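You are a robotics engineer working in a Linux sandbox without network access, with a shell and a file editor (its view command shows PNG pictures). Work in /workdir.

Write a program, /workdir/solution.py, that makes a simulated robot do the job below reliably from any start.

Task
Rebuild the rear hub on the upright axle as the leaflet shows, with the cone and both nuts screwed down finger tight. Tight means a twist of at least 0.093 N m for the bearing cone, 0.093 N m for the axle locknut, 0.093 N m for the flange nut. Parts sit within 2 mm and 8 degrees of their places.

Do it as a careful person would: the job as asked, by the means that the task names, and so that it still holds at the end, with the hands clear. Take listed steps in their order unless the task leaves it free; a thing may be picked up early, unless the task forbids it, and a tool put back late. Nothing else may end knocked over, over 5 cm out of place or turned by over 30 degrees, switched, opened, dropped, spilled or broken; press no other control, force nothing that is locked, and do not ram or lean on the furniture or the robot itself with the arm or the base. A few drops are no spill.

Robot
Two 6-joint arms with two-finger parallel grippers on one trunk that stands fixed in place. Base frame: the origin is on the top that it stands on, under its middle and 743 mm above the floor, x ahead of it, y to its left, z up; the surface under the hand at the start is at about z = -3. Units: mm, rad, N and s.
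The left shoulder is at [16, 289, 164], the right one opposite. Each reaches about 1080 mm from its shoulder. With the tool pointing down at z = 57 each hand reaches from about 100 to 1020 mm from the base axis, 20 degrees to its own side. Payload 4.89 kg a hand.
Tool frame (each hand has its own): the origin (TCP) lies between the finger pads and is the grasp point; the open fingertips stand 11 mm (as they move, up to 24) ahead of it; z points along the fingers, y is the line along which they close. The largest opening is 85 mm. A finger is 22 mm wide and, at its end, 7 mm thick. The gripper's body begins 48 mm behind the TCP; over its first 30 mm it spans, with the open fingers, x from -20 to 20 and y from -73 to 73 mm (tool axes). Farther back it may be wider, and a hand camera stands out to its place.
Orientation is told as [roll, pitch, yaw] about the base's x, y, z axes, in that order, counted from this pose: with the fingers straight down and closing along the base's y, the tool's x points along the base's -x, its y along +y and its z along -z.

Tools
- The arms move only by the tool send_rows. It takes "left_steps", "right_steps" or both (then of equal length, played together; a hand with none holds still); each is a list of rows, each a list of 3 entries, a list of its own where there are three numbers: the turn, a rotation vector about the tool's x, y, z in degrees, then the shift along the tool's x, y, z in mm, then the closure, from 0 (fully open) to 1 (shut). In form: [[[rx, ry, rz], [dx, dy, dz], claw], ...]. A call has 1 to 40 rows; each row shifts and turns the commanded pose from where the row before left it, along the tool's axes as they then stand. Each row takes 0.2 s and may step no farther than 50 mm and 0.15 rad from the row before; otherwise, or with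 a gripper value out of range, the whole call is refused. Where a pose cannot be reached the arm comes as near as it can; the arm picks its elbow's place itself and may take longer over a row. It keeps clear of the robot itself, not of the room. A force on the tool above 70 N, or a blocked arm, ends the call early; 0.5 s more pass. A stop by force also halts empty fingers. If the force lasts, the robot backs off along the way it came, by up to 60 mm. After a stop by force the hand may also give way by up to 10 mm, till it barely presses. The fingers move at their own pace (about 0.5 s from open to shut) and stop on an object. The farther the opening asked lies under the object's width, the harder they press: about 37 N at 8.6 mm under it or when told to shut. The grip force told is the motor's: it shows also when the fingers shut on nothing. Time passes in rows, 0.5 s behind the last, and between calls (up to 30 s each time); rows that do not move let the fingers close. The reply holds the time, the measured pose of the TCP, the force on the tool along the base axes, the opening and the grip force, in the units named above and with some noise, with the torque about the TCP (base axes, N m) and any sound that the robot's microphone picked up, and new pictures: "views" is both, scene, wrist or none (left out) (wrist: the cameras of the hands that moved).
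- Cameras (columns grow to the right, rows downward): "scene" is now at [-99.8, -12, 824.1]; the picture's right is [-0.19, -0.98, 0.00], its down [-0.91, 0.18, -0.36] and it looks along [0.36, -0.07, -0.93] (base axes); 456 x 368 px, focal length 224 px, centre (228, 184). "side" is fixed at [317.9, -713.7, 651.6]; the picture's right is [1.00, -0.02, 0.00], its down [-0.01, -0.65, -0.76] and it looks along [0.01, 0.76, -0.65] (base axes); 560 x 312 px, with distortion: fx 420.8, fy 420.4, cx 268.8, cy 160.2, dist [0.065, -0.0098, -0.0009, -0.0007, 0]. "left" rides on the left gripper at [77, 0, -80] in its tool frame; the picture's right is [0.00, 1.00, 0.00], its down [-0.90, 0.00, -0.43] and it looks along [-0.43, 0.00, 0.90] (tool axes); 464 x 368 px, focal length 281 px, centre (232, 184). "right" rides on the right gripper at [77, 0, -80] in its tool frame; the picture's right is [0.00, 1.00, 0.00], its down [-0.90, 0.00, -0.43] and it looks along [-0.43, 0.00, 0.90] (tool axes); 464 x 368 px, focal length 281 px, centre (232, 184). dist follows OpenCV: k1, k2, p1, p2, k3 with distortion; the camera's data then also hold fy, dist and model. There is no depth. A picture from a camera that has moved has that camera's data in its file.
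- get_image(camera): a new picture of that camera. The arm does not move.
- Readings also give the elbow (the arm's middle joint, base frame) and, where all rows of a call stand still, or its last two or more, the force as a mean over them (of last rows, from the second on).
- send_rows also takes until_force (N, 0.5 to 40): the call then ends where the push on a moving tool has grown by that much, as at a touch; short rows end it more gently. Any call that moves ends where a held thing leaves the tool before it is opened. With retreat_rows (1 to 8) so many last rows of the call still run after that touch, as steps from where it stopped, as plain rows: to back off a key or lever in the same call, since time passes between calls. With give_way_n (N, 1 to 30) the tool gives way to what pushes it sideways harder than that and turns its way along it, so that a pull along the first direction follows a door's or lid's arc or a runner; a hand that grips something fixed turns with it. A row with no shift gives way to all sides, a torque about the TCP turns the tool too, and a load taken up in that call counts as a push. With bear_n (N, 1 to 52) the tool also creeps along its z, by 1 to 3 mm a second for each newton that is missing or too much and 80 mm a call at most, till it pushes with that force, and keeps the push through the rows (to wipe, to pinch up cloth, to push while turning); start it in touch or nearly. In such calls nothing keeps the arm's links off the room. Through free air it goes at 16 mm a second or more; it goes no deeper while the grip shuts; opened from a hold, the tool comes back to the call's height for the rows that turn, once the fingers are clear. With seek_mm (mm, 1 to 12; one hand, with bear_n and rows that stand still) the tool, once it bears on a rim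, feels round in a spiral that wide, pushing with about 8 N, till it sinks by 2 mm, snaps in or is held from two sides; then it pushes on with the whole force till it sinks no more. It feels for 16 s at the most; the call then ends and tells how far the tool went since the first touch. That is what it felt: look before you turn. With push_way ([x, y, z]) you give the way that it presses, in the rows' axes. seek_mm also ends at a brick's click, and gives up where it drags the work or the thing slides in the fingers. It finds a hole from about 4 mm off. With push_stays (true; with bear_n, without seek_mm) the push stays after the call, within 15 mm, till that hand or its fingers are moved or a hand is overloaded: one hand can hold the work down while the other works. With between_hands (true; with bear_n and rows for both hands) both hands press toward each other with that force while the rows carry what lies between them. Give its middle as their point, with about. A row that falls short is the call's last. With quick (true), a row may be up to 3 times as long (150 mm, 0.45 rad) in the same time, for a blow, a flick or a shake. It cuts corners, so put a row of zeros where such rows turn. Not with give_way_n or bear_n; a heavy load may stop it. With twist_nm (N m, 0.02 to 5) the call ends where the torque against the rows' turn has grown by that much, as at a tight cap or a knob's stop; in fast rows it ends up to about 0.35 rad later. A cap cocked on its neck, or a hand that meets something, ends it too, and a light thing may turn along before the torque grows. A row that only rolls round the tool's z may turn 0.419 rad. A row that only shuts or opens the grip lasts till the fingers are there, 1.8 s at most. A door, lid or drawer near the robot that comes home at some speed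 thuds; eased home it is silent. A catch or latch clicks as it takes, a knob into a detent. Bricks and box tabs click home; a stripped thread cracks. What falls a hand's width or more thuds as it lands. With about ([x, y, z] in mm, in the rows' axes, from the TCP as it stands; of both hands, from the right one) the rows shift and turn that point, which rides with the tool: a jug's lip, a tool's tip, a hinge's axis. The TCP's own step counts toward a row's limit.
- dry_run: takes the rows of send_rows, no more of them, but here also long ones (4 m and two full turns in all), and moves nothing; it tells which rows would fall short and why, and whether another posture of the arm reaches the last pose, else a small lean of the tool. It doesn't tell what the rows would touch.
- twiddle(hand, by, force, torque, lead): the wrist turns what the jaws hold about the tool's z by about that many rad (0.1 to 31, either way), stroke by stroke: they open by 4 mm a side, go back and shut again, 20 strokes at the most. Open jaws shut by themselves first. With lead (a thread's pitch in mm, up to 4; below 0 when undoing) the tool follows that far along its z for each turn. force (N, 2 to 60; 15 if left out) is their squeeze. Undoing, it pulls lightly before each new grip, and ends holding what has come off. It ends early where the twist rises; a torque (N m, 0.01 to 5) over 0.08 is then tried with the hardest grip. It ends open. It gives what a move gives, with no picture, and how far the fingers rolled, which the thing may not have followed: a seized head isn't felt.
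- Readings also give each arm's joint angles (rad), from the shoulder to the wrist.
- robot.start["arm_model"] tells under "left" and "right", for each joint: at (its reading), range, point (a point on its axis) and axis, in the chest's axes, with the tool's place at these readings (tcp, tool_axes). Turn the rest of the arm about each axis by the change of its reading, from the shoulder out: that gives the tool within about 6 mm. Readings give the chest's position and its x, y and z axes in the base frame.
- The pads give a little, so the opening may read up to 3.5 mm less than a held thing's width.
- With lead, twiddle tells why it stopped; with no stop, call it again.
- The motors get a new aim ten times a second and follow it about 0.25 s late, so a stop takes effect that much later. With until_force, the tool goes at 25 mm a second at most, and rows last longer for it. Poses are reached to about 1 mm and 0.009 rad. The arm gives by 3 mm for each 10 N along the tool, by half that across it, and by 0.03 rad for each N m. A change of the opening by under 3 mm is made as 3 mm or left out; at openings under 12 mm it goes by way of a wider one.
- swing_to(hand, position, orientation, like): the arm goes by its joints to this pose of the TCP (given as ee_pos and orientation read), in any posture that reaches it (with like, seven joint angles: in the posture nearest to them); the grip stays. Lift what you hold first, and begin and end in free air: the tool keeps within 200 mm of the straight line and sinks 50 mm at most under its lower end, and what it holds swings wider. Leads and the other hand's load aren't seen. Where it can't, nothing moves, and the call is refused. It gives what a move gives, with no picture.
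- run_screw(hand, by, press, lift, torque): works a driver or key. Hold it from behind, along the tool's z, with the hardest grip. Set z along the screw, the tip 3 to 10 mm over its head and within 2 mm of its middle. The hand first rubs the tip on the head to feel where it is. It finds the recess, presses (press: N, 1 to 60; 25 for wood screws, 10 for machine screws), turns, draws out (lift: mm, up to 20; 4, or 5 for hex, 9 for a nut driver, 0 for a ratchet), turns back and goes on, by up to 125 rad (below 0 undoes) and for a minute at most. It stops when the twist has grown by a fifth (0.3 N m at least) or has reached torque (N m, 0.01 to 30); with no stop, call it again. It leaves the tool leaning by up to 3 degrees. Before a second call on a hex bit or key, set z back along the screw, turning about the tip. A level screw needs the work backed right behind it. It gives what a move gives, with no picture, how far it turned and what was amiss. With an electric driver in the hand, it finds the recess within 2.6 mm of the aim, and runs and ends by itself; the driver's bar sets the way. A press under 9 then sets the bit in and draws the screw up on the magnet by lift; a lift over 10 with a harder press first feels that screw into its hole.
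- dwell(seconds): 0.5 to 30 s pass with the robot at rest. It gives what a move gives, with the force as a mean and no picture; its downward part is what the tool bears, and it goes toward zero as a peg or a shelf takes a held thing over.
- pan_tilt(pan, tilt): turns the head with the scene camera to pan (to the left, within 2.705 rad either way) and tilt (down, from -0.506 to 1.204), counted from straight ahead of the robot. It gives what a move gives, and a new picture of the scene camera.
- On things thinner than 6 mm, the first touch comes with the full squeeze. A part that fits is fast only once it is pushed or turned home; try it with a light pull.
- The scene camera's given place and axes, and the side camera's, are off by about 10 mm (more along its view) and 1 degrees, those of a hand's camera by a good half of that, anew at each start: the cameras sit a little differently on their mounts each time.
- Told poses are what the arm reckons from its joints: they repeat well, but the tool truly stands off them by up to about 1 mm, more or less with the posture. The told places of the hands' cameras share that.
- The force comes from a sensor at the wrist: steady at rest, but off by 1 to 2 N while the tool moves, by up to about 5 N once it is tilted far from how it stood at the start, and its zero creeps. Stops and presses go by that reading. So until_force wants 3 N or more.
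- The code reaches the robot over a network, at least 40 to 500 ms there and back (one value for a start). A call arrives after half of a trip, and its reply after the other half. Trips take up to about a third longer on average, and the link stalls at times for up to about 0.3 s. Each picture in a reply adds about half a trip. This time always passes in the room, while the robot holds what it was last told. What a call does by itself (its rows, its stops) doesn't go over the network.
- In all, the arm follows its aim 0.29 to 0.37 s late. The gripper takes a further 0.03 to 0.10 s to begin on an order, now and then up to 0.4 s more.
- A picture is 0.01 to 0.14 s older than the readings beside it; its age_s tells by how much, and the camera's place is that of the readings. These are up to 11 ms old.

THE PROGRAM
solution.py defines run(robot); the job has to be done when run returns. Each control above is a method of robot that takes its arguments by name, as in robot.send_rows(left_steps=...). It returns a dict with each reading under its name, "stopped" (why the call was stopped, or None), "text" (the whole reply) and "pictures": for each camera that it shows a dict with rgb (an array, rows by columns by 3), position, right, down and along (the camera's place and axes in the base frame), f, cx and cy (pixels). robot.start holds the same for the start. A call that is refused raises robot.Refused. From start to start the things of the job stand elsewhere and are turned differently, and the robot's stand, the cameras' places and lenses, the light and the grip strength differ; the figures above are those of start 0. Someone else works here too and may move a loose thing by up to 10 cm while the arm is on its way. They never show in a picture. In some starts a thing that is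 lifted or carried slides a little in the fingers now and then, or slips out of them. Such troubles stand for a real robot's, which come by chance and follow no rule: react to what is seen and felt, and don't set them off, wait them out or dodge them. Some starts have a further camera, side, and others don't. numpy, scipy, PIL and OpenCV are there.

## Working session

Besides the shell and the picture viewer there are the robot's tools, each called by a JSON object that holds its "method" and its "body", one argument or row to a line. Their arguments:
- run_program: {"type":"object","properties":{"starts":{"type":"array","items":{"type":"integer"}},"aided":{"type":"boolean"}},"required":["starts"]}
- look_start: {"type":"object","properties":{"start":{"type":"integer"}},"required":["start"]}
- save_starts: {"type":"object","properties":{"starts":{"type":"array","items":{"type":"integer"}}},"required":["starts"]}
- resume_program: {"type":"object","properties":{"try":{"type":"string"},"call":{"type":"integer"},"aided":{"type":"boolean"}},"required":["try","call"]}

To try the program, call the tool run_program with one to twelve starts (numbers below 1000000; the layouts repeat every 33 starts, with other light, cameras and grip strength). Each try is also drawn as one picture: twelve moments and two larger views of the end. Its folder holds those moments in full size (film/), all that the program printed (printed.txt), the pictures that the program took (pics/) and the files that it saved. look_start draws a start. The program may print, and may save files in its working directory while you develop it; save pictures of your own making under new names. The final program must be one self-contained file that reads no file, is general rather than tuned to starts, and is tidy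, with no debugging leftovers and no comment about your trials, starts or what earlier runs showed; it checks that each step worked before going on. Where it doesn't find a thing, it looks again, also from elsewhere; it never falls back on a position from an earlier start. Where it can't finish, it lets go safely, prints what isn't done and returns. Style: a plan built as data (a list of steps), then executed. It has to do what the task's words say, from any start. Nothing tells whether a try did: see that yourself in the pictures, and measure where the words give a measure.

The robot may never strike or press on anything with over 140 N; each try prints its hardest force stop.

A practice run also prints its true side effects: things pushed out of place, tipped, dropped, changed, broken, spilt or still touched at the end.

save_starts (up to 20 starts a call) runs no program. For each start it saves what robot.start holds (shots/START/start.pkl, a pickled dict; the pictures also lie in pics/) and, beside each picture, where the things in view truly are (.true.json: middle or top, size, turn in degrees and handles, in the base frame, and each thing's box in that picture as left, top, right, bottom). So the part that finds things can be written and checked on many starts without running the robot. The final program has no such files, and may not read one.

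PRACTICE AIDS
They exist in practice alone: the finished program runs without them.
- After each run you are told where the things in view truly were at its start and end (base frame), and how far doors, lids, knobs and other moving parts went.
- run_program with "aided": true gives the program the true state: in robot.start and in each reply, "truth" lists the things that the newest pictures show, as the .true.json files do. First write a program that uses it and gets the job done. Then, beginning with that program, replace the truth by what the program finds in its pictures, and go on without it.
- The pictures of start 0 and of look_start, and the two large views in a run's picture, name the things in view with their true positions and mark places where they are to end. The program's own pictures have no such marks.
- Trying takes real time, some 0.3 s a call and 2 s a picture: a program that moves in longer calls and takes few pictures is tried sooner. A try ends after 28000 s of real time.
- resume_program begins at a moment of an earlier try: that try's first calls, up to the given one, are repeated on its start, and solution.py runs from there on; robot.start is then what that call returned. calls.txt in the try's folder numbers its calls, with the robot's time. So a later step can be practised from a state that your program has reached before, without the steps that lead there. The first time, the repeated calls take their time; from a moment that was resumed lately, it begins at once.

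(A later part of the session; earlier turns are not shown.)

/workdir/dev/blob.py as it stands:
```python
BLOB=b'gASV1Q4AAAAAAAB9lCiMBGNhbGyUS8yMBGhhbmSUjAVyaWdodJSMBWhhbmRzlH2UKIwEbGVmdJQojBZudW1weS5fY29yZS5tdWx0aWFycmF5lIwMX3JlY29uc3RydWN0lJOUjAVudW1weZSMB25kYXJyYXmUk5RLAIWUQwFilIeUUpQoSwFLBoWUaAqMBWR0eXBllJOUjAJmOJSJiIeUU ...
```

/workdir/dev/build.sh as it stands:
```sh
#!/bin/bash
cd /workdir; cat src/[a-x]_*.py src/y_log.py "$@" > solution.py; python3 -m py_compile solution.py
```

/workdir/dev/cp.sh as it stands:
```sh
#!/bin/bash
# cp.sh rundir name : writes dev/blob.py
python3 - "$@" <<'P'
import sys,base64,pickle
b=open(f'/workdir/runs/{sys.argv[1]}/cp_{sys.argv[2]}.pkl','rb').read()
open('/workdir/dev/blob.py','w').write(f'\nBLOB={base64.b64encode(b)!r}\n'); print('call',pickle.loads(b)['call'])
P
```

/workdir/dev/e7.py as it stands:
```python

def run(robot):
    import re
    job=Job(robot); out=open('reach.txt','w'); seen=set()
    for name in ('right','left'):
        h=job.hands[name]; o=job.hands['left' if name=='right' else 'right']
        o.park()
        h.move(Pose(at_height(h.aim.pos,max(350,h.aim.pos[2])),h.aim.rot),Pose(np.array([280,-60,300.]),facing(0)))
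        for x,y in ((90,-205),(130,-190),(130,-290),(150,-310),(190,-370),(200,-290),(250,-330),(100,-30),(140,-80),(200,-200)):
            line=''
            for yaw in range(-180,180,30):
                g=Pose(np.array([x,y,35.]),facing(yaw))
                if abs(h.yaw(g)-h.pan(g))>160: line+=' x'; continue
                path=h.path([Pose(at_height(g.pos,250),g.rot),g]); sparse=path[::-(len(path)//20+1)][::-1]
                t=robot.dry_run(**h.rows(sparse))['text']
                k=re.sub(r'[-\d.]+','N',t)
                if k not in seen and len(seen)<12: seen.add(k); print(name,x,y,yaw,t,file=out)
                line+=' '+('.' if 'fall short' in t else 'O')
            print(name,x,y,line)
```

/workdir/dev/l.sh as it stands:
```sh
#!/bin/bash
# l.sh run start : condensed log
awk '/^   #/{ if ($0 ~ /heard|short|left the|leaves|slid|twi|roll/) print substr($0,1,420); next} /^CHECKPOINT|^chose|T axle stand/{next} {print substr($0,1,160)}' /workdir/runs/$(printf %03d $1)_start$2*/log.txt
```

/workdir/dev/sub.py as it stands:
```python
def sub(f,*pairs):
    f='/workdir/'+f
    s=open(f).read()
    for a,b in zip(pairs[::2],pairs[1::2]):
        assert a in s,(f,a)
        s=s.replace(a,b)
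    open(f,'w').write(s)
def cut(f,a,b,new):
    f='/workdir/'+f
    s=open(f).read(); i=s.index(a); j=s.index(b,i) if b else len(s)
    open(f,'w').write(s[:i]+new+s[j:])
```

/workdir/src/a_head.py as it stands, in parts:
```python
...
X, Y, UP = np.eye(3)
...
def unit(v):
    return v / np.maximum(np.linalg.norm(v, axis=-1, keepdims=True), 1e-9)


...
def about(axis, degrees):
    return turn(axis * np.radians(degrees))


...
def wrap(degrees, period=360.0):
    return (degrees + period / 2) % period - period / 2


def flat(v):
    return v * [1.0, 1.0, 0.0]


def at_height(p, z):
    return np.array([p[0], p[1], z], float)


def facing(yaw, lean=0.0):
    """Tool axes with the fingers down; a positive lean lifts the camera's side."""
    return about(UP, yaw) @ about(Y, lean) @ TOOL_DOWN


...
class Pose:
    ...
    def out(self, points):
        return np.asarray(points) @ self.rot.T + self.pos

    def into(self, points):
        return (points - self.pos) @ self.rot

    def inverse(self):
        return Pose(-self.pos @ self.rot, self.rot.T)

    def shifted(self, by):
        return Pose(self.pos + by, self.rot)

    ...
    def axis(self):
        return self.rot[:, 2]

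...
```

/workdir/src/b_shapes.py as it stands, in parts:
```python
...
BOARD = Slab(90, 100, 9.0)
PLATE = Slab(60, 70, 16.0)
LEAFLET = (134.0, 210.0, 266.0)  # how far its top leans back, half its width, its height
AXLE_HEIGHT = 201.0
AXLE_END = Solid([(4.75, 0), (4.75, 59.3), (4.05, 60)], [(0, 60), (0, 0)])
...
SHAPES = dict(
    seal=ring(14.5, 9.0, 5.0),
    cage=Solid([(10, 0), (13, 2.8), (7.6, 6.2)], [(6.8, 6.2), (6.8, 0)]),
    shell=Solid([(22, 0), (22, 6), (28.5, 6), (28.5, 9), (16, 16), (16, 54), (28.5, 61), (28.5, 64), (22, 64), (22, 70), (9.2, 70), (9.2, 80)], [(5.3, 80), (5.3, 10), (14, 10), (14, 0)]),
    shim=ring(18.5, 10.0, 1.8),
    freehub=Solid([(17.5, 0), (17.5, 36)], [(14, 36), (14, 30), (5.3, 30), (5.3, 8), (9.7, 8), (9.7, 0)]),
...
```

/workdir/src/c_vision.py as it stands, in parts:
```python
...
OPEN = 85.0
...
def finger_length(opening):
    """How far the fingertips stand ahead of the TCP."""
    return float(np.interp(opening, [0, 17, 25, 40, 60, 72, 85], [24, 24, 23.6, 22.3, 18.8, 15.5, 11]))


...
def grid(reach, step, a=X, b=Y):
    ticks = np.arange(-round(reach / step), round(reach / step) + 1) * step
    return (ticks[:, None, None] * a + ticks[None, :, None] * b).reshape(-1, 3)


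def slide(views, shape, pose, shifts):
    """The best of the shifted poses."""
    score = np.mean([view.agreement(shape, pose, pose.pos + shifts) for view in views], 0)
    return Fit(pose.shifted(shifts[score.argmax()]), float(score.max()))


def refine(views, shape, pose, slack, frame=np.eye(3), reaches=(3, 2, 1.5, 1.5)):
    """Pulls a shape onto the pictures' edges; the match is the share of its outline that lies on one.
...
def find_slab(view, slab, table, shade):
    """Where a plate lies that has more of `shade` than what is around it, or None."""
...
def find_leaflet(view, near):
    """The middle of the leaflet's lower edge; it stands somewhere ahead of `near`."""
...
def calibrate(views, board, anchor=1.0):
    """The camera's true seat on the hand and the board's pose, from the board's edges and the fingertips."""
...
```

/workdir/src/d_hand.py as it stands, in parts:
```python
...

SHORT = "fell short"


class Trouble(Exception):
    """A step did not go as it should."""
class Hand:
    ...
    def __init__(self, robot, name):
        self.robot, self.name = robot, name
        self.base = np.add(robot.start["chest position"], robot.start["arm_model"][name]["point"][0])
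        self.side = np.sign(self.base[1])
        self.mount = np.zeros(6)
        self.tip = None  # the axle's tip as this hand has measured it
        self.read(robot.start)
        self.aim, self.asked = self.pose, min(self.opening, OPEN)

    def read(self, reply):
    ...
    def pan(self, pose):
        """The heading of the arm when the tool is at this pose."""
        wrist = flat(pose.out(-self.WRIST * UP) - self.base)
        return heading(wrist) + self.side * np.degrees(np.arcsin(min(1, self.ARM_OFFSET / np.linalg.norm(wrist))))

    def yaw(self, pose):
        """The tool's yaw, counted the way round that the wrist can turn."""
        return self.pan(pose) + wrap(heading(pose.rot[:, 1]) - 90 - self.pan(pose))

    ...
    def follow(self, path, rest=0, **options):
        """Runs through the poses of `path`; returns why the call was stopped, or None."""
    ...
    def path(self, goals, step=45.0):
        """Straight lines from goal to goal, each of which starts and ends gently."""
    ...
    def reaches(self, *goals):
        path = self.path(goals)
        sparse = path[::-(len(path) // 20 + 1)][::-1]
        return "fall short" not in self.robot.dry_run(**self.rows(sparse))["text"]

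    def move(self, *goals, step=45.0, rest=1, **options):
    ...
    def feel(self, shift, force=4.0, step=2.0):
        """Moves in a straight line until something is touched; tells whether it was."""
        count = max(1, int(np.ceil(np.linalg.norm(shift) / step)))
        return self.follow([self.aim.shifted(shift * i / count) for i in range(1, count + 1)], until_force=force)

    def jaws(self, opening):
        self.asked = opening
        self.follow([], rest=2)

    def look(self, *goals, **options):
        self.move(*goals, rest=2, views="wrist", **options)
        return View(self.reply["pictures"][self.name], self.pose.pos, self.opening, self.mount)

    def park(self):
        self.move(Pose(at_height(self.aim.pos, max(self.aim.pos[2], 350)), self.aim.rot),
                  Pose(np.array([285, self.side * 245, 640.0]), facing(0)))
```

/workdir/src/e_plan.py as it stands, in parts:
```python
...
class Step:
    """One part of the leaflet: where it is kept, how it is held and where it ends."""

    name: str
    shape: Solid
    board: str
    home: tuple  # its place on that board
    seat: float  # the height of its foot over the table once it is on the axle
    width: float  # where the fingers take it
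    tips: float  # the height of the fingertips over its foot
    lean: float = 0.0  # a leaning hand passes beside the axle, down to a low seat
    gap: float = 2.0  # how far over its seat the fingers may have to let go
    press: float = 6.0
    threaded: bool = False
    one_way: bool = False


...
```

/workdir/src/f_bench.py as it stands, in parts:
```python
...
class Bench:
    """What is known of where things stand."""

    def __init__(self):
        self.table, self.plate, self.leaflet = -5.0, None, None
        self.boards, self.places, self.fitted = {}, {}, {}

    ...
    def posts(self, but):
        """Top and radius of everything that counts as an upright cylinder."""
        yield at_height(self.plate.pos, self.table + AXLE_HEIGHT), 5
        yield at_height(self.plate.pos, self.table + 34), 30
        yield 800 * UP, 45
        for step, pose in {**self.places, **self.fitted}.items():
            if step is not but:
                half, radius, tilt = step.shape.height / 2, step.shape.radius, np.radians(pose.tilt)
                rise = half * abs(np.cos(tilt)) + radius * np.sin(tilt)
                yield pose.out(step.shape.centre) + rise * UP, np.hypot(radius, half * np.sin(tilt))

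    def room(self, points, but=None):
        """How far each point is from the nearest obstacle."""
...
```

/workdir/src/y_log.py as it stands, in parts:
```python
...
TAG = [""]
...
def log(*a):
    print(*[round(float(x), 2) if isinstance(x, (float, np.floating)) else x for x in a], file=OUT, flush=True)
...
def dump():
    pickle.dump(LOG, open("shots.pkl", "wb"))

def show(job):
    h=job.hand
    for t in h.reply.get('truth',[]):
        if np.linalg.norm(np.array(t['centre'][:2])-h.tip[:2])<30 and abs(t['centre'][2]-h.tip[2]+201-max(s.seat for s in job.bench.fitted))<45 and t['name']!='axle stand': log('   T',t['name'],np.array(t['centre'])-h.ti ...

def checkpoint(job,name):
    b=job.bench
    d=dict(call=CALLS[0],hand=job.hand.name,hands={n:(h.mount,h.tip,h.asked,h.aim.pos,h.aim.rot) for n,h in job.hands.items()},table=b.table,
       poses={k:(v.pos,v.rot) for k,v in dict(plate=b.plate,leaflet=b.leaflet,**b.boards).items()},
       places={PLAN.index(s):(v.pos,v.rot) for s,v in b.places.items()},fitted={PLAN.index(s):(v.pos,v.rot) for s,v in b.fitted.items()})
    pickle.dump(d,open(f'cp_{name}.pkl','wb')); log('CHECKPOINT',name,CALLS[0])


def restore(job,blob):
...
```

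View /workdir/runs/017_start31/film.png

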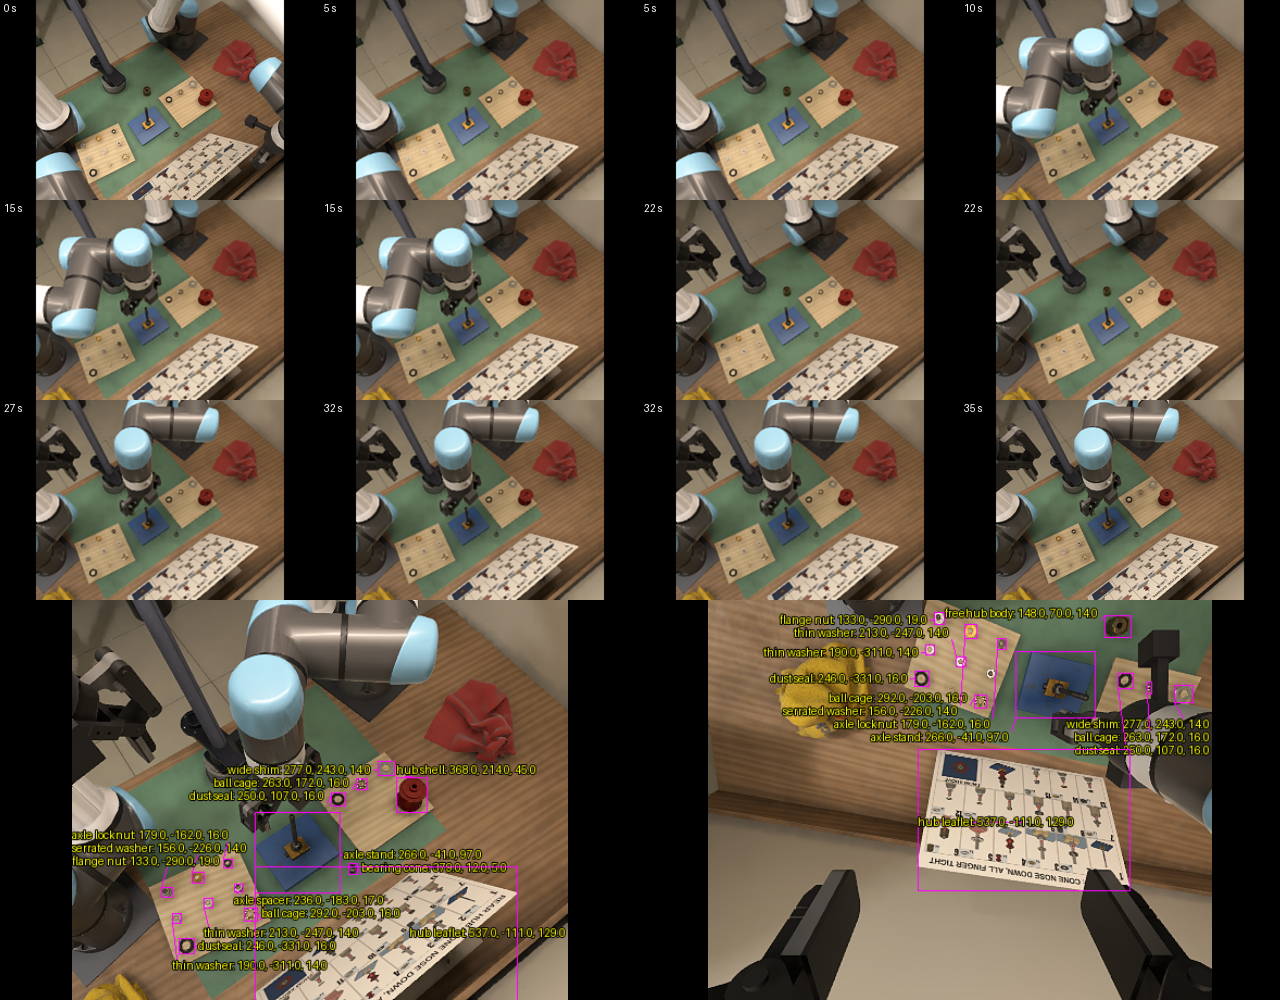

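```bash
cd /workdir && python3 - <<'E'
import sys; sys.path.insert(0,'dev')
from sub import *
sub('src/d_hand.py','Pose(np.array([285, self.side * 245, 640.0]), facing(0))','Pose(np.array([285, self.side * 245, 660.0]), facing(0)), Pose(np.array([100, self.side * 185, 690.0]), facing(0))')
sub('dev/e7.py',"        h.move(Pose(at_height(h.aim.pos,max(350,h.aim.pos[2])),h.aim.rot),","        h.move(Pose(at_height(h.aim.pos,max(350,h.aim.pos[2])),h.aim.rot),Pose(np.array([285, h.side * 245, 660.0]), facing(0)),","len(seen)<12","len(seen)<30 and name=='left'","            line=''\n","            line=''\n            if name=='right': x,y=x,-y\n")
E
dev/build.sh dev/e7.py
```

```text
(no output)
```

{"method": "run_program", "body": {
  "starts": [31],
  "aided": true
}}

```text
start 31: the program ran to its end; ended at 42 s after 214 calls; force stops 0; side effects: none; picture: runs/018_start31/film.png
truly, at the start (base frame, mm): hub shell middle [368.0, 214.0, 45.0], turned -101.0 degrees; freehub body middle [148.0, 70.0, 14.0], turned 78.0 degrees; wide shim middle [277.0, 243.0, 14.0], turned -101.0 degrees; ball cage middle [263.0, 172.0, 16.0], turned -101.0 degrees; dust seal middle [250.0, 107.0, 16.0], turned -101.0 degrees; ball cage middle [292.0, -203.0, 16.0], turned -110.0 degrees; dust seal middle [246.0, -331.0, 16.0], turned -110.0 degrees; axle spacer middle [236.0, -183.0, 17.0], turned -110.0 degrees; thin washer middle [213.0, -247.0, 14.0], turned -110.0 degrees; thin washer middle [190.0, -311.0, 14.0], turned -110.0 degrees; serrated washer middle [156.0, -226.0, 14.0], turned -110.0 degrees; bearing cone middle [379.0, 12.0, 5.0], turned -107.0 degrees; axle locknut middle [179.0, -162.0, 16.0], turned -110.0 degrees; flange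 nut middle [133.0, -290.0, 19.0], turned -110.0 degrees; hub leaflet middle [537.0, -111.0, 129.0], turned -100.0 degrees; club jersey middle [281.0, -543.0, 32.0], its own corners (two of the hem, then the upper outer ends) [[203.0, -523.0, -2.0], [281.0, -520.0, -2.0], [278.0, -643.0, -3.0], [236.0, -460.0, -1.0]], the middle of its top edge [361.0, -613.0, -2.0], 17% lying open
truly, at the end (base frame, mm): hub shell middle [368.0, 214.0, 45.0], turned -101.0 degrees; freehub body middle [148.0, 70.0, 14.0], turned 78.0 degrees; wide shim middle [277.0, 243.0, 14.0], turned -101.0 degrees; ball cage middle [263.0, 172.0, 16.0], turned -101.0 degrees; dust seal middle [250.0, 107.0, 16.0], turned -101.0 degrees; ball cage middle [292.0, -203.0, 16.0], turned -110.0 degrees; dust seal middle [246.0, -331.0, 16.0], turned -110.0 degrees; axle spacer middle [236.0, -183.0, 17.0], turned -110.0 degrees; thin washer middle [213.0, -247.0, 14.0], turned -110.0 degrees; thin washer middle [190.0, -311.0, 14.0], turned -110.0 degrees; serrated washer middle [156.0, -226.0, 14.0], turned -110.0 degrees; bearing cone middle [379.0, 12.0, 5.0], turned -107.0 degrees; axle locknut middle [179.0, -162.0, 16.0], turned -110.0 degrees; flange nut middle [133.0, -290.0, 19.0], turned -110.0 degrees; axle stand middle [266.0, -41.0, 97.0], turned -101.0 degrees; hub leaflet middle [537.0, -111.0, 129.0], turned -100.0 degrees
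right 90 205  O O x x . . O O O O O O
right 130 190  O O x x O O O O O O O O
right 130 290  . . x x . . . . . O O O
right 150 310  . . x x . . . . . O O O
right 190 370  O . x x . . . . . . . O
right 200 290  O O x O O O O O O O O O
right 250 330  O O x O O O O O O O O O
right 100 30  O O x . . O O O O . . O
right 140 80  O O x O O O O O O O O O
right 200 200  O O x O O O O O O O O O
left 90 -205  O O O O O O O . . x x O
left 130 -190  O O O O O O O O O x x O
left 130 -290  . O O O . . . . . x x .
left 150 -310  . O O O . . . . . x x .
left 190 -370  O O . . . . . . . x x .
left 200 -290  O O O O O O O O O O x O
left 250 -330  O O O O O O O O O O x O
left 100 -30  O O . . O O O O . . x O
left 140 -80  O O O O O O O O O O x O
left 200 -200  O O O O O O O O O O x O
```

```bash
cd /workdir && cut -c1-400 runs/018_start31/reach.txt; tail -8 runs/018_start31/log.txt
```

```text
left 90 -205 -180 every row is in reach
left 90 -205 30 left hand would fall short: row 15, 16, 17 (row 15: the arm would meet the other arm; short by 25.0 mm and 0.0 rad; no clear posture reaches the last pose from here; it does with the tool turned by [-0.227, -0.14, 0.0] rad about the base axes)
left 90 -205 60 left hand would fall short: row 9, 10 (row 9: the arm would meet the other arm; short by 15.0 mm and 0.0 rad; no clear posture reaches the last pose from here; it does with the tool turned by [-0.244, -0.07, 0.0] rad about the base axes)
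left 130 -290 -180 left hand would fall short: row 14, 15 (row 14: the arm would meet the other arm; short by 44.0 mm and 0.0 rad; no clear posture reaches the last pose from here)
left 130 -290 -30 left hand would fall short: row 13, 14, 15, 16, 17, 18 (row 13: the arm would meet the other arm; short by 4.0 mm and 0.0 rad; no clear posture reaches the last pose from here)
left 130 -290 0 left hand would fall short: row 15, 16, 17, 18 (row 15: the arm would meet the other arm; short by 41.0 mm and 0.0 rad; no clear posture reaches the last pose from here)
left 130 -290 30 left hand would fall short: row 14, 15, 16, 17, 18 (row 14: the arm would meet the other arm; short by 6.0 mm and 0.0 rad; no clear posture reaches the last pose from here; it does with the tool turned by [-0.244, 0.07, 0.0] rad about the base axes)
left 150 -310 -180 left hand would fall short: row 15 (row 15: the arm would meet the robot's body; short by 51.0 mm and 0.0 rad; no clear posture reaches the last pose from here)
left 150 -310 -60 left hand would fall short: row 8, 9, 10 (row 8: the arm would meet the other arm; short by 48.0 mm and 0.0 rad; no clear posture reaches the last pose from here)
left 150 -310 0 left hand would fall short: row 16, 17, 18 (row 16: the arm would meet the robot's body; short by 20.0 mm and 0.0 rad; no clear posture reaches the last pose from here)
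left 190 -370 -120 left hand would fall short: row 16 (row 16: the arm would meet the robot's body; short by 11.0 mm and 0.0 rad; no clear posture reaches the last pose from here; it does with the tool turned by [0.122, 0.227, 0.0] rad about the base axes)
left 190 -370 -30 left hand would fall short: row 9, 10 (row 9: the arm would meet the robot's body; short by 19.0 mm and 0.0 rad; no clear posture reaches the last pose from here)
   # -1 l 0.0 [642.1  82.3 268.9] F [-0.2 -0.1 -0.1] Tz 0.01 o 85.2 0.1
   # 0 r 0.0 [ 493.2 -346.4  316.9] F [-0.1  0.1  0.1] Tz 0.0 o 85.2 0.1
   # 1 l 6.5 [ 99.4 184.9 690. ] F [ 0.7 -0.2 -0.2] Tz 0.01 o 85.2 0.0
   # 2 r 13.5 [279.9 -60.2 300.8] F [-0.2  0.   0.5] Tz 0.01 o 85.2 0.0
   # 3 r 27.7 [  99.9 -185.4  690.4] F [-0.2 -0.2  0.1] Tz 0.01 o 85.2 0.2
   # 4 l 33.6 [279.5 -60.5 300.3] F [0.4 0.1 0. ] Tz 0.01 o 85.2 0.1
```

View /workdir/runs/018_start31/film.png

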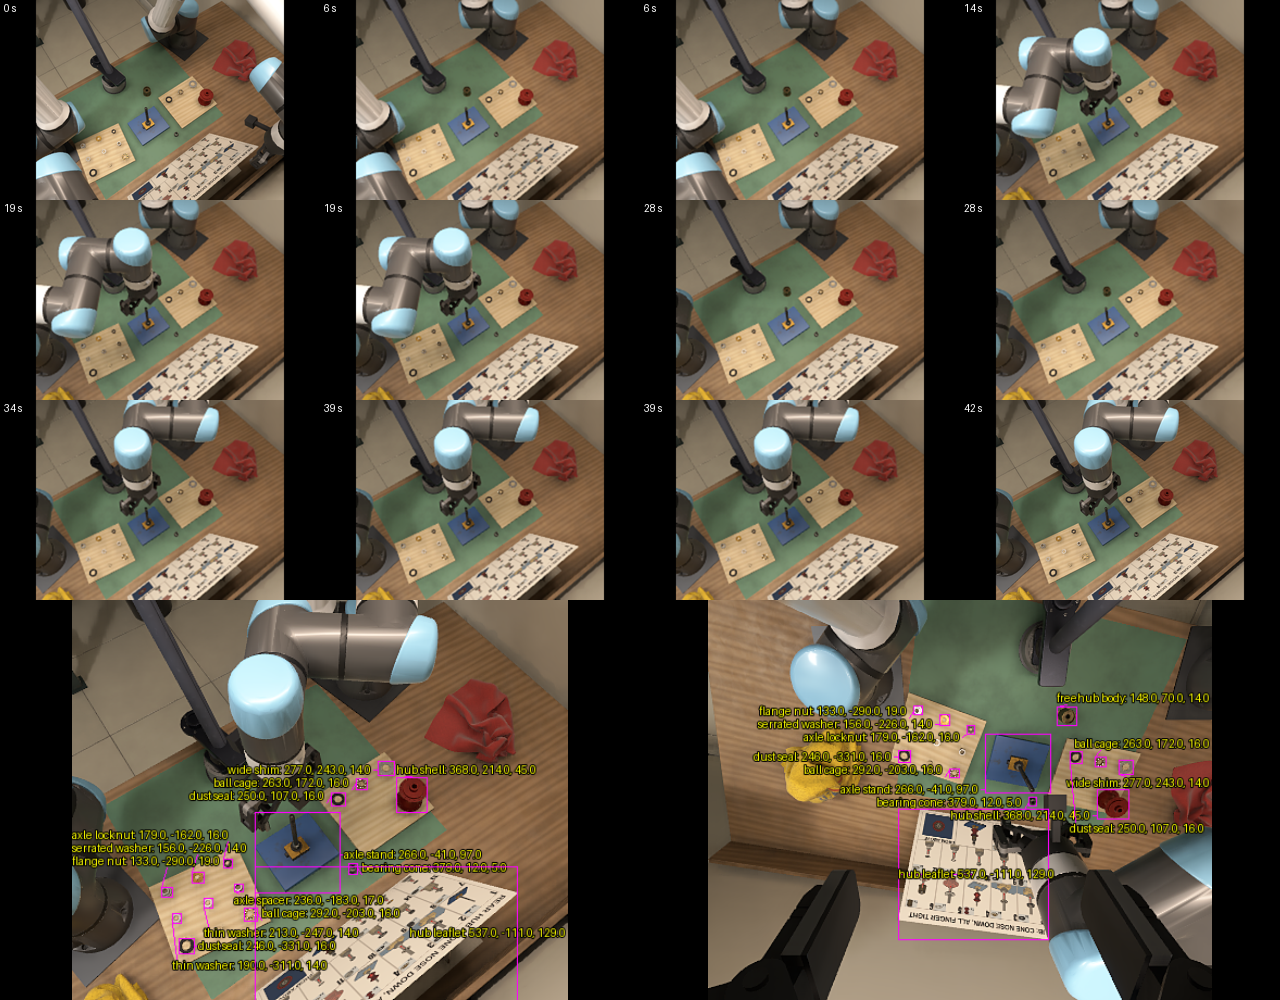

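```bash
cd /workdir && cp -r src dev/src_old && python3 - <<'E'
import sys; sys.path.insert(0,'dev')
from sub import *
cut('src/d_hand.py','    def park(self):',None,'''    def depth(self, pose):
        """How far the hand and its load reach below the TCP."""
        middles, radii = self.bulk(pose, self.asked)
        load = [np.linalg.norm(self.held.pos) + 10] if self.held else []
        return max([27, pose.pos[2] - (middles[:, 2] - radii).min(), *load])

    def twiddle(self, by, **options):
        text = self.read(self.robot.twiddle(hand=self.name, by=by, lead=float(np.sign(by)) * PITCH, **options))["text"]
        self.aim, self.asked = self.pose, self.opening
        return text

    def lifted(self, z):
        return Pose(at_height(self.aim.pos, max(self.aim.pos[2], z)), self.aim.rot)

    def overhead(self, x, y, z):
        return Pose(np.array([x, self.side * y, z], float), facing(0))

    def park(self):
        """High up, with the shoulder turned away from the bench."""
        if not self.parked:
            self.move(self.lifted(350), self.overhead(285, 245, 660), self.overhead(100, 185, 690))
        self.parked = True

    def unpark(self):
        if self.parked:
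            self.move(self.overhead(285, 245, 660), self.overhead(330, 150, 400))
        self.parked = False


''')
sub('src/d_hand.py',"        self.read(robot.start)\n","        self.held = None  # the pose of what it holds, in the tool's frame\n        self.parked = False\n        self.read(robot.start)\n",'SHORT = "fell short"\n','SHORT = "fell short"\nPITCH = 1.0\n')
sub('src/f_bench.py',"    def __init__(self):\n","    def __init__(self, bases):\n        self.bases = bases\n","        yield 800 * UP, 45\n","        yield 800 * UP, 45\n        for base in self.bases:\n            yield base + 70 * UP, 75\n")
cut('src/e_plan.py','    tips: float',None,'''    tips: float  # where the fingertips cross its axis, over its foot
    lean: float = 0.0  # a leaning hand passes beside the axle, down to a low seat
    gap: float = 0.0  # how far over its seat the fingers may have to let go
    pinch: float = 8.0  # how far under its width the jaws are told to shut
    press: float = 6.0
    threaded: bool = False
    one_way: bool = False


PLAN = [
    Step("lower dust seal", SHAPES["seal"], "left", (-50, -68, 8), 42, 29, -3.2, lean=-36, gap=2, press=20),
    Step("lower ball cage", SHAPES["cage"], "left", (-50, -2, 8), 51.5, 25.5, -1.7, lean=-36, gap=3),
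    Step("hub shell", SHAPES["shell"], "left", (45, 60, 0), 47.5, 18.4, 72.7, lean=-30, press=25, one_way=True),
    Step("wide shim", SHAPES["shim"], "left", (-50, 70, 8), 117.5, 37, -3.3, lean=-30, gap=7),
    Step("freehub body", SHAPES["freehub"], "left", (45, -40, 0), 119.3, 35, 18, one_way=True),
    Step("upper ball cage", SHAPES["cage"], "right", (60, 68, 8), 146, 25.5, 0.5, gap=9),
    Step("bearing cone", SHAPES["cone"], "right", (60, 0, 8), 148.7, 17, 10, gap=7, threaded=True, one_way=True),
    Step("upper dust seal", SHAPES["seal"], "right", (60, -68, 8), 155.3, 29, 0.5, press=20),
    Step("axle spacer", SHAPES["spacer"], "right", (0, 68, 8), 166.5, 15.5, 1),
    Step("first thin washer", SHAPES["washer"], "right", (0, 0, 8), 174.5, 17, -4, gap=4, pinch=4),
    Step("second thin washer", SHAPES["washer"], "right", (0, -68, 8), 176.3, 17, -4, gap=4, pinch=4),
    Step("axle locknut", SHAPES["locknut"], "right", (-60, 68, 8), 178.1, 17, 1.5, gap=7, threaded=True),
    Step("serrated washer", SHAPES["serrated"], "right", (-60, 0, 8), 184.1, 23, -4, pinch=4),
    Step("flange nut", SHAPES["flange"], "right", (-60, -68, 8), 186.6, 15, 4, gap=7, threaded=True, one_way=True),
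]


''')
E
cat > src/g_job.py <<'E'
# ---------------------------------------------------------------- the job

TIGHT = 0.14
OTHER = {"left": "right", "right": "left"}


class OutOfReach(Trouble):
    """The working hand has no room or no reach for something."""


class Job:
    def __init__(self, robot):
        self.hands = {name: Hand(robot, name) for name in OTHER}
        self.bench = Bench([hand.base for hand in self.hands.values()])
        self.hand = None

    # ------------------------------------------------------------ getting about

    def use(self, name):
        """Makes this the working hand and puts the other one out of its way."""
        self.hands[OTHER[name]].park()
        self.hand = self.hands[name]
        self.hand.unpark()
        if self.hand.tip is None:
            self.survey()

    def route(self, goal):
        """Straight to `goal` if that is near and clear, else up, across and down."""
        hand, bench = self.hand, self.bench
        start = hand.aim
        if np.linalg.norm(flat(goal.pos - start.pos)) < 2 and np.allclose(goal.rot, start.rot, atol=0.03):
            return [goal]
        if np.linalg.norm(goal.pos - start.pos) < 120 and not hand.held:
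            if all(self.crowding(pose, opening) < 1.5 for pose in hand.path([goal]) for opening in (OPEN, hand.asked)):
                return [goal]
        near_leaflet = max(bench.leaflet.into(hand.bulk(pose, OPEN)[0])[:, 0].max() for pose in (start, goal)) > 60
        level = bench.table + (LEAFLET[2] if near_leaflet else AXLE_HEIGHT) + max(map(hand.depth, (start, goal))) + 12
        return [hand.lifted(level), Pose(at_height(goal.pos, max(goal.pos[2], level)), goal.rot), goal]

    def crowding(self, pose, opening, but=None):
        """How much the hand lacks of ample room at this pose; infinite if it would touch something."""
        hand = self.hand
        if abs(hand.yaw(pose) - hand.pan(pose)) > 160 or pose.axis[2] > -0.45:
            return np.inf
        middles, radii = hand.bulk(pose, opening)
        fingers, bulk = self.bench.room(hand.fingers(pose, opening), but), self.bench.room(middles, but) - radii
        if np.linalg.norm(flat(pose.out(20 * UP) - self.bench.plate.pos)) < 20:
            fingers[:] = np.inf
        if min(fingers.min(), bulk.min()) < 0:
            return np.inf
        return (np.maximum(1 - fingers / 6, 0) ** 2).sum() / 3 + (np.maximum(1 - bulk / 30, 0) ** 2).sum()

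    def choose(self, options, opening, but=None):
        """Of the (cost, pose) options, the cheapest and roomiest that the working hand can get to."""
        hand = self.hand
        costs = [cost + self.crowding(pose, opening, but) + abs(hand.yaw(pose)) / 1000 for cost, pose in options]
        for index in np.argsort(costs)[:60]:
            if np.isfinite(costs[index]) and hand.reaches(*self.route(options[index][1])):
                log('chose', hand.yaw(options[index][1]), options[index][0], costs[index], min(costs))
                return options[index][1]
        log('none', np.sort(costs)[:10])
        raise OutOfReach(f"the {hand.name} hand cannot get there")

    # ------------------------------------------------------------ looking

    def survey(self):
        """Calibrates the working hand's camera over the board across from it, then measures the axle."""
        hand, bench, side = self.hand, self.bench, OTHER[self.hand.name]
        hand.mount, hand.asked = np.zeros(6), OPEN
        hand.move(hand.lifted(350))
        for place in ((230, -150, 330), (210, -220, 340), (290, -100, 380)):
            views = [hand.look(hand.overhead(*place))]
            board = find_slab(views[0], BOARD, bench.table, paleness).pose
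            if board is None:
                continue
            views += [hand.look(Pose(at_height(board.pos, 240), facing(yaw))) for yaw in (-60, 60, 0)]
            mount, board = calibrate(views, board, 2)
            bench.table = board.pose.pos[2] - BOARD.height
            plate = find_slab(views[0], PLATE, bench.table, blueness).pose
            log('mount', mount, board.pose.pos, board.pose.yaw, board.match)
            if board.match > 0.6 and plate is not None:
                break
        else:
            raise Trouble(f"the {side} board or the axle stand was not found")
        hand.mount, bench.boards[side] = mount, board.pose
        bench.plate = refine(views, PLATE, plate, [9, 9, 0, 0, 0, 5], reaches=(6, 3, 2, 2)).pose
        bench.leaflet = find_leaflet(views[0], at_height(bench.plate.pos, bench.table)).pose
        for step in PLAN:
            if step.board == side:
                bench.places[step] = board.pose @ Pose(np.array(step.home, float))
        self.measure_axle()

    def measure_axle(self):
        hand = self.hand
        tip = at_height(self.bench.plate.pos, self.bench.table + AXLE_HEIGHT)
        views = [hand.look(Pose(tip + 38 * UP, facing(yaw))) for yaw in (-50, 50, 0)]
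        fit = slide(views, AXLE_END, Pose(tip - AXLE_END.height * UP), grid(5, 0.4))
        fit = refine(views, AXLE_END, fit.pose, [2, 2, 2, 0.3, 0.3, 0])
        hand.tip = fit.pose.out(AXLE_END.height * UP)
        log('axle', hand.tip, hand.tip - tip, fit.match, fit.pose.tilt)

    def view_of(self, top, earlier=()):
        """A close picture of what lies under `top`, from another side than the earlier ones."""
        hand = self.hand
        hand.asked = OPEN
        sides = [hand.yaw(view.tool) for view in earlier]
        options = [(lift / 100 + sum(max(0, 1 - abs(wrap(yaw - side)) / 80) for side in sides) * 3,
                    Pose(top + lift * UP, facing(yaw))) for lift in (50, 100, 170) for yaw in range(-180, 180, 20)]
        return hand.look(*self.route(self.choose(options, OPEN)))

    def inspect(self, step, guess):
        """Measures a part from close by."""
        shape, views = step.shape, []
        for _ in range(2):
            views.append(self.view_of(guess.out(shape.centre) + shape.height / 2 * UP, views))
        fit = slide(views, shape, guess, grid(4, 0.5))
        fit = refine(views, shape, fit.pose, [2, 2, 0.5, 0, 0, 0])
        log('part', fit.pose.pos, fit.pose.pos - guess.pos, fit.match)
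        return fit

    # ------------------------------------------------------------ handling

    def seat(self, step):
        return self.hand.tip + (step.seat - AXLE_HEIGHT) * UP

    def grips(self, step, pose, leans, tips):
        """Options for holding the part with the hand leaning so against its axis."""
        for spin in range(0, 360, 15):
            askew = abs(wrap(spin - 30, 60)) if step.shape.flats else 0
            for rank, lean in enumerate(leans):
                rot = pose.rot @ facing(spin, lean)
                for aside, across in ((0, 8),) if step.lean else ((0, 0), (1, -4), (1, 4)):
                    crossing = finger_length(step.width) * UP + across * X
                    yield rank + aside + (askew / 15) ** 3, Pose(pose.out(tips * UP) - rot @ crossing, rot)

    def take(self, step, pose):
        hand = self.hand
        grip = self.choose(list(self.grips(step, pose, [step.lean] if step.lean else [0, -15, 15], step.tips)), step.width + 12, step)
        hand.asked = step.width + 12
        way = unit(UP - grip.rot[2, 1] * grip.rot[:, 1])
        above = grip.shifted((step.shape.height - step.tips + 10) * way)
        hand.look(*self.route(above))
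        hand.feel(grip.pos - above.pos, 6, 4)
        hand.jaws(step.width + 4)
        hand.asked = step.width - step.pinch
        view = hand.look()
        held = view.tool.inverse() @ pose
        log('held', held.pos, hand.opening, hand.squeeze)
        held.pos[1] = 0
        if abs(hand.opening - step.width) > 3:
            raise Trouble("missed")
        hand.held = held
        hand.move(grip.shifted(15 * way), step=6)

    def thread_on(self, step):
        hand, held, seat = self.hand, self.hand.held, self.seat(step)
        end = self.choose([(0, Pose(seat, about(UP, yaw)) @ held.inverse()) for yaw in range(-180, 180, 15)], step.width + 16, step)
        drop = hand.tip[2] - seat[2]
        view = hand.look(*self.route(end.shifted((drop + 20) * UP)))
        fit = refine([view], step.shape, view.tool @ held, [2, 1, 0, 0, 0, 0], view.tool.rot)
        log('in hand', view.tool.into(fit.pose.pos) - held.pos, fit.match)
        over = end.shifted((drop + 3) * UP)
        for _ in range(4):
            hand.move(over, step=8)
            log('err', hand.pose.out(held.pos) - hand.tip)
            if np.linalg.norm(flat(hand.pose.out(held.pos) - hand.tip)) < 0.45:
                break
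        stopped = hand.feel(-7 * UP, 6, 1)
        log('enter', bool(stopped), hand.pose.out(held.pos) - hand.tip)
        for force in (6, step.press, step.press):
            left = hand.pose.out(held.pos)[2] - seat[2]
            if not stopped and left > step.gap + 10:
                stopped = hand.feel(-(left - step.gap - 8) * UP, 6, 4)
                left = hand.pose.out(held.pos)[2] - seat[2]
            if not stopped:
                stopped = hand.feel(-(left + 2 + force * 0.4) * UP, force, 1)
            log('down', bool(stopped), hand.pose.out(held.pos) - seat)
            if hand.pose.out(held.pos)[2] - seat[2] < step.gap + 2:
                break
            hand.follow([], rest=2, bear_n=8, seek_mm=3, push_way=(-UP @ hand.aim.rot).tolist())
            hand.aim = hand.pose
            log('sought', hand.pose.out(held.pos) - seat)
            stopped = None
        hand.look()

    def screw(self, step):
        hand = self.hand
        for _ in range(4):
            text = hand.twiddle(31, torque=TIGHT)
            log('screwed', hand.pose.out(hand.held.pos) - self.seat(step))
            hand.look(); show(self, step)
            if "rose to the torque" in text:
                break

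    def probe(self, step):
        """Feels with nearly shut fingers how far the top of the part stands over where it belongs."""
        hand, top = self.hand, self.seat(step) + step.shape.height * UP
        over = Pose(top + (finger_length(0) + 8) * UP, facing(hand.yaw(hand.aim)))
        hand.move(over, step=10)
        hand.jaws(12.5)
        hand.feel(-13 * UP, 4, 0.8)
        high = hand.pose.pos[2] - finger_length(0) - top[2]
        log('probe', high, hand.force, hand.opening)
        hand.move(over, step=10)
        return high

    def release(self, step):
        hand = self.hand
        hand.jaws(step.width + 8)
        hand.held = None
        if step.seat + step.shape.height > 162:
            self.probe(step)
        hand.asked = step.width + 24
        hand.look(hand.lifted(hand.tip[2] + 42))
        self.bench.fitted[step] = Pose(self.seat(step))
        del self.bench.places[step]


E
python3 - <<'E'
import sys; sys.path.insert(0,'dev')
from sub import *
sub('src/y_log.py','def show(job):','def show(job,step):',"-max(s.seat for s in job.bench.fitted))<45","-step.seat-step.shape.height/2)<15")
E
dev/cp.sh 015_start5 9
cat > dev/e8.py <<'E'

def run(robot):
  try:
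    job=Job(robot); restore(job,BLOB); job.hands['left'].parked=True
    for i,step in enumerate(PLAN):
        if i<9: continue
        TAG[0]=step.name; log('=====',step.name)
        job.use(OTHER[step.board]); checkpoint(job,i)
        pose=job.inspect(step,job.bench.places[step]).pose
        job.take(step,pose)
        job.thread_on(step); show(job,step)
        if step.threaded: job.screw(step)
        job.release(step); show(job,step)
  finally: dump()
E
dev/build.sh dev/blob.py dev/e8.py
```

```text
call 204
```

{"method": "resume_program", "body": {
  "try": "015_start5",
  "call": 204,
  "aided": true
}}

```text
start 5: the program ran to its end; ended at 1150 s after 132 calls; force stops 0; side effects: none; picture: runs/019_start5/film.png
truly, at the start (base frame, mm): hub shell middle [397.0, 200.0, 48.0], turned -101.0 degrees; freehub body middle [163.0, 106.0, 17.0], turned 68.0 degrees; wide shim middle [305.0, 228.0, 17.0], turned -101.0 degrees; ball cage middle [291.0, 157.0, 19.0], turned -101.0 degrees; dust seal middle [279.0, 93.0, 19.0], turned -101.0 degrees; ball cage middle [336.0, -203.0, 19.0], turned -99.0 degrees; dust seal middle [315.0, -337.0, 19.0], turned -99.0 degrees; axle spacer middle [277.0, -193.0, 20.0], turned -99.0 degrees; thin washer middle [266.0, -260.0, 17.0], turned -99.0 degrees; thin washer middle [256.0, -328.0, 17.0], turned -99.0 degrees; serrated washer middle [207.0, -251.0, 17.0], turned -99.0 degrees; bearing cone middle [160.0, -133.0, 8.0], turned 121.0 degrees; axle locknut middle [218.0, -184.0, 19.0], turned -99.0 degrees; flange nut middle [197.0, -318.0, 22.0], turned -99.0 degrees; hub leaflet middle [565.0, -63.0, 132.0], turned -97.0 degrees; nut board middle [266.0, -260.0, 9.0], turned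 -99.0 degrees
truly, at the end (base frame, mm): hub shell middle [297.0, -60.0, 86.0], turned 134.0 degrees; freehub body middle [297.0, -60.0, 136.0], turned 65.0 degrees; wide shim middle [296.0, -60.0, 117.0], turned 163.0 degrees; dust seal middle [298.0, -60.0, 157.0], turned -105.0 degrees; axle spacer middle [297.0, -60.0, 170.0], turned -113.0 degrees; thin washer middle [297.0, -60.0, 176.0], turned 174.0 degrees; serrated washer middle [297.0, -61.0, 184.0], turned -105.0 degrees; bearing cone middle [297.0, -60.0, 157.0], turned 54.0 degrees; flange nut middle [297.0, -60.0, 191.0], turned -121.0 degrees; axle stand middle [297.0, -60.0, 100.0], turned -100.0 degrees; hub leaflet middle [565.0, -63.0, 132.0], turned -97.0 degrees; nut board middle [266.0, -260.0, 9.0], turned -99.0 degrees; shell board middle [341.0, 150.0, 9.0], turned -101.0 degrees
```

```bash
cd /workdir && dev/l.sh 19 5
```

```text
===== first thin washer
part [ 265.95 -260.52   16.6 ] [-0.68  0.76  0.53] 0.58
held [ 0.64  0.35 19.99] 18.5 21.7
in hand [ 0.24 -0.08 -0.  ] 0.58
err [0.29 0.21 3.08]
enter False [-0.11  0.01 -4.02]
down True [-0.31 -0.49  1.68]
   T axle spacer [ -0.05   0.11 171.88] 0 -105.0 [167.88 175.88]
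   T thin washer [ -0.05  -0.89 176.88] 0 -104.0 [175.88 176.88]
probe 0.78 [ 0.5 -0.2  1.7] 12.5
   T axle spacer [ -0.05   0.11 171.88] 0 -105.0 [167.88 175.88]
   T thin washer [ -0.05  -0.89 176.88] 0 -104.0 [175.88 176.88]
===== second thin washer
part [ 255.51 -326.56   16.7 ] [-0.31  1.86  0.62] 0.62
held [ 0.12  0.04 20.3 ] 18.5 21.9
in hand [ 0.53 -0.11 -0.  ] 0.63
err [-0.37  0.25  2.77]
enter False [-0.27 -0.15 -4.83]
down True [-0.27 -0.05  3.67]
   T axle spacer [ -0.05   0.11 171.88] 0 -105.0 [167.88 175.88]
   T thin washer [ -0.05  -0.89 176.88] 3 -104.0 [175.88 177.88]
   T thin washer [ -0.05   0.11 179.88] 0 -104.0 [179.88 180.88]
probe 0.58 [ 0.1 -0.5  0.9] 12.5
   T axle spacer [ -0.05   0.11 171.88] 0 -105.0 [167.88 175.88]
   T thin washer [ -0.05  -0.89 176.88] 0 -104.0 [175.88 176.88]
   T thin washer [ -0.05  -0.89 177.88] 0 -105.0 [176.88 178.88]
===== axle locknut
part [ 217.58 -183.35   15.86] [-0.62  1.26 -0.21] 0.62
held [ 0.37  0.05 25.34] 16.8 16.8
in hand [-0.59 -0.17 -0.  ] 0.48
err [ 0.44 -0.35  2.84]
err [ 0.54 -0.35  2.84]
err [0.01 0.53 2.73]
err [-0.01  0.53  2.74]
enter False [ 0.19 -0.07 -4.36]
down True [-0.11  0.03  7.14]
   T axle spacer [ -0.05   0.11 171.88] 0 -105.0 [167.88 175.88]
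   T thin washer [ -0.05  -0.89 176.88] 0 -104.0 [175.88 176.88]
   T thin washer [ -0.05  -0.89 177.88] 0 -105.0 [176.88 178.88]
   T axle locknut [ -0.05   0.11 187.88] 0 -120.0 [184.88 190.88]
   # 273 l 795.8 [296.8 -59.8 204.4] F [-0.4 -0.4  0.1] Tz 0.01 o 27.2 0.0 fingers rolled: 19.199 strokes: 7
screwed [-0.13  0.08  2.84]
   T axle spacer [ -0.05   0.11 171.88] 0 -105.0 [167.88 175.88]
   T thin washer [ -0.05   0.11 176.88] 0 -104.0 [175.88 176.88]
   T thin washer [ -0.05   0.11 177.88] 0 -105.0 [176.88 178.88]
   T axle locknut [ -0.05   0.11 184.88] 0 -139.0 [181.88 187.88]
   # 275 l 857.2 [297.1 -60.3 200.2] F [-0.2 -0.4 -0.1] Tz 0.0 o 26.5 0.1 fingers rolled: 15.708 strokes: 6
screwed [ 0.42 -0.03 -1.36]
   T axle spacer [ -0.05   0.11 171.88] 0 -105.0 [167.88 175.88]
   T thin washer [ -0.05   0.11 176.88] 0 -137.0 [175.88 177.88]
   T thin washer [ -0.05   0.11 177.88] 0 -141.0 [177.88 178.88]
   T axle locknut [ -0.05   0.11 182.88] 0 41.0 [179.88 185.88]
   # 277 l 891.6 [296.8 -60.2 200.2] F [0.  0.1 0.5] Tz 0.01 o 26.5 0.1 fingers rolled: 3.526 strokes: 4 stopped: the twist at the wrist rose to the torque asked for
screwed [-0.45  0.36 -1.36]
   T axle spacer [ -0.05   0.11 171.88] 0 -113.0 [167.88 175.88]
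   T thin washer [ -0.05  -0.89 176.88] 0 -180.0 [175.88 176.88]
   T thin washer [ -0.05   0.11 177.88] 0 173.0 [176.88 178.88]
   T axle locknut [ -0.05   0.11 181.88] 0 173.0 [178.88 184.88]
probe 0.58 [0.4 0.  1.3] 12.5
   T axle spacer [ -0.05   0.11 171.88] 0 -113.0 [167.88 175.88]
   T thin washer [ -0.05  -0.89 176.88] 0 -180.0 [175.88 176.88]
   T thin washer [ -0.05   0.11 177.88] 0 173.0 [176.88 178.88]
   T axle locknut [ -0.05   0.11 181.88] 0 173.0 [178.88 184.88]
===== serrated washer
part [ 207.04 -250.78   16.07] [-0.35  0.97 -0.  ] 0.68
held [ 0.19  0.43 20.03] 24.0 21.2
in hand [0.12 0.01 0.  ] 0.52
err [ 0.24 -0.25  3.75]
enter False [ 0.34 -0.15 -3.75]
down True [-0.06 -0.25  0.75]
   T axle spacer [ -0.05   0.11 171.88] 0 -113.0 [167.88 175.88]
   T thin washer [ -0.05  -0.89 176.88] 0 -180.0 [175.88 176.88]
   T thin washer [ -0.05   0.11 177.88] 0 173.0 [176.88 178.88]
   T serrated washer [ -0.05  -0.89 185.88] 0 -105.0 [184.88 187.88]
   T axle locknut [ -0.05   0.11 181.88] 0 173.0 [178.88 184.88]
probe 0.68 [0.7 0.4 1. ] 12.8
   T axle spacer [ -0.05   0.11 171.88] 0 -113.0 [167.88 175.88]
   T thin washer [ -0.05  -0.89 176.88] 0 -180.0 [175.88 176.88]
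   T thin washer [ -0.05   0.11 177.88] 0 173.0 [176.88 178.88]
   T serrated washer [ -0.05  -0.89 185.88] 0 -105.0 [184.88 186.88]
   T axle locknut [ -0.05   0.11 181.88] 0 173.0 [178.88 184.88]
===== flange nut
part [ 196.51 -317.99   16.23] [-0.07  0.89  0.16] 0.62
held [ 0.4  -0.13 28.57] 14.8 18.5
in hand [ 0.06 -0.07 -0.  ] 0.55
err [-0.49  0.75  3.31]
err [-0.09 -0.25  3.11]
enter False [-0.19 -0.15 -3.89]
down True [-0.39  0.01  7.31]
   T thin washer [ -0.05   0.11 177.88] 0 173.0 [176.88 178.88]
   T serrated washer [ -0.05  -0.89 185.88] 0 -105.0 [184.88 186.88]
   T axle locknut [ -0.05   0.11 181.88] 0 173.0 [178.88 184.88]
   T flange nut [ -0.05   0.11 198.88] 0 -60.0 [193.88 204.88]
   # 325 l 1046.0 [297.4 -60.1 216.8] F [-0.3 -0.6  0.1] Tz 0.0 o 24.5 0.0 fingers rolled: 19.199 strokes: 7
screwed [ 0.64 -0.37  3.51]
   T thin washer [ -0.05   0.11 177.88] 0 173.0 [176.88 178.88]
   T serrated washer [ -0.05  -0.89 185.88] 0 -104.0 [184.88 186.88]
   T axle locknut [ -0.05   0.11 181.88] 0 174.0 [178.88 184.88]
   T flange nut [ -0.05   0.11 195.88] 0 -80.0 [190.88 201.88]
   # 327 l 1116.6 [297.3 -59.9 213.1] F [-0.2 -0.1 -0.4] Tz 0.01 o 24.5 0.2 fingers rolled: 18.85 strokes: 7
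screwed [ 0.41 -0.19 -0.19]
   T thin washer [ -0.05   0.11 177.88] 0 174.0 [176.88 178.88]
   T serrated washer [ -0.05  -0.89 185.88] 0 -104.0 [184.88 186.88]
   T axle locknut [ -0.05   0.11 181.88] 0 174.0 [178.88 184.88]
   T flange nut [ -0.05   0.11 192.88] 0 -80.0 [187.88 198.88]
   # 329 l 1138.7 [297.4 -59.8 212.7] F [ 0.1 -0.6  0.3] Tz 0.01 o 24.5 0.0 fingers rolled: 0.506 strokes: 2 stopped: the twist at the wrist rose to the torque asked for
screwed [-0.16  0.05 -0.59]
   T thin washer [ -0.05   0.11 177.88] 0 174.0 [176.88 178.88]
   T serrated washer [ -0.05  -0.89 185.88] 0 -105.0 [184.88 186.88]
   T axle locknut [ -0.05   0.11 181.88] 0 173.0 [178.88 184.88]
   T flange nut [ -0.05   0.11 192.88] 0 -121.0 [186.88 197.88]
probe 0.38 [ 0.3 -0.6  1.4] 12.5
   T thin washer [ -0.05   0.11 177.88] 0 174.0 [176.88 178.88]
   T serrated washer [ -0.05  -0.89 185.88] 0 -105.0 [184.88 186.88]
   T axle locknut [ -0.05   0.11 181.88] 0 173.0 [178.88 184.88]
   T flange nut [ -0.05   0.11 192.88] 0 -121.0 [186.88 197.88]
```

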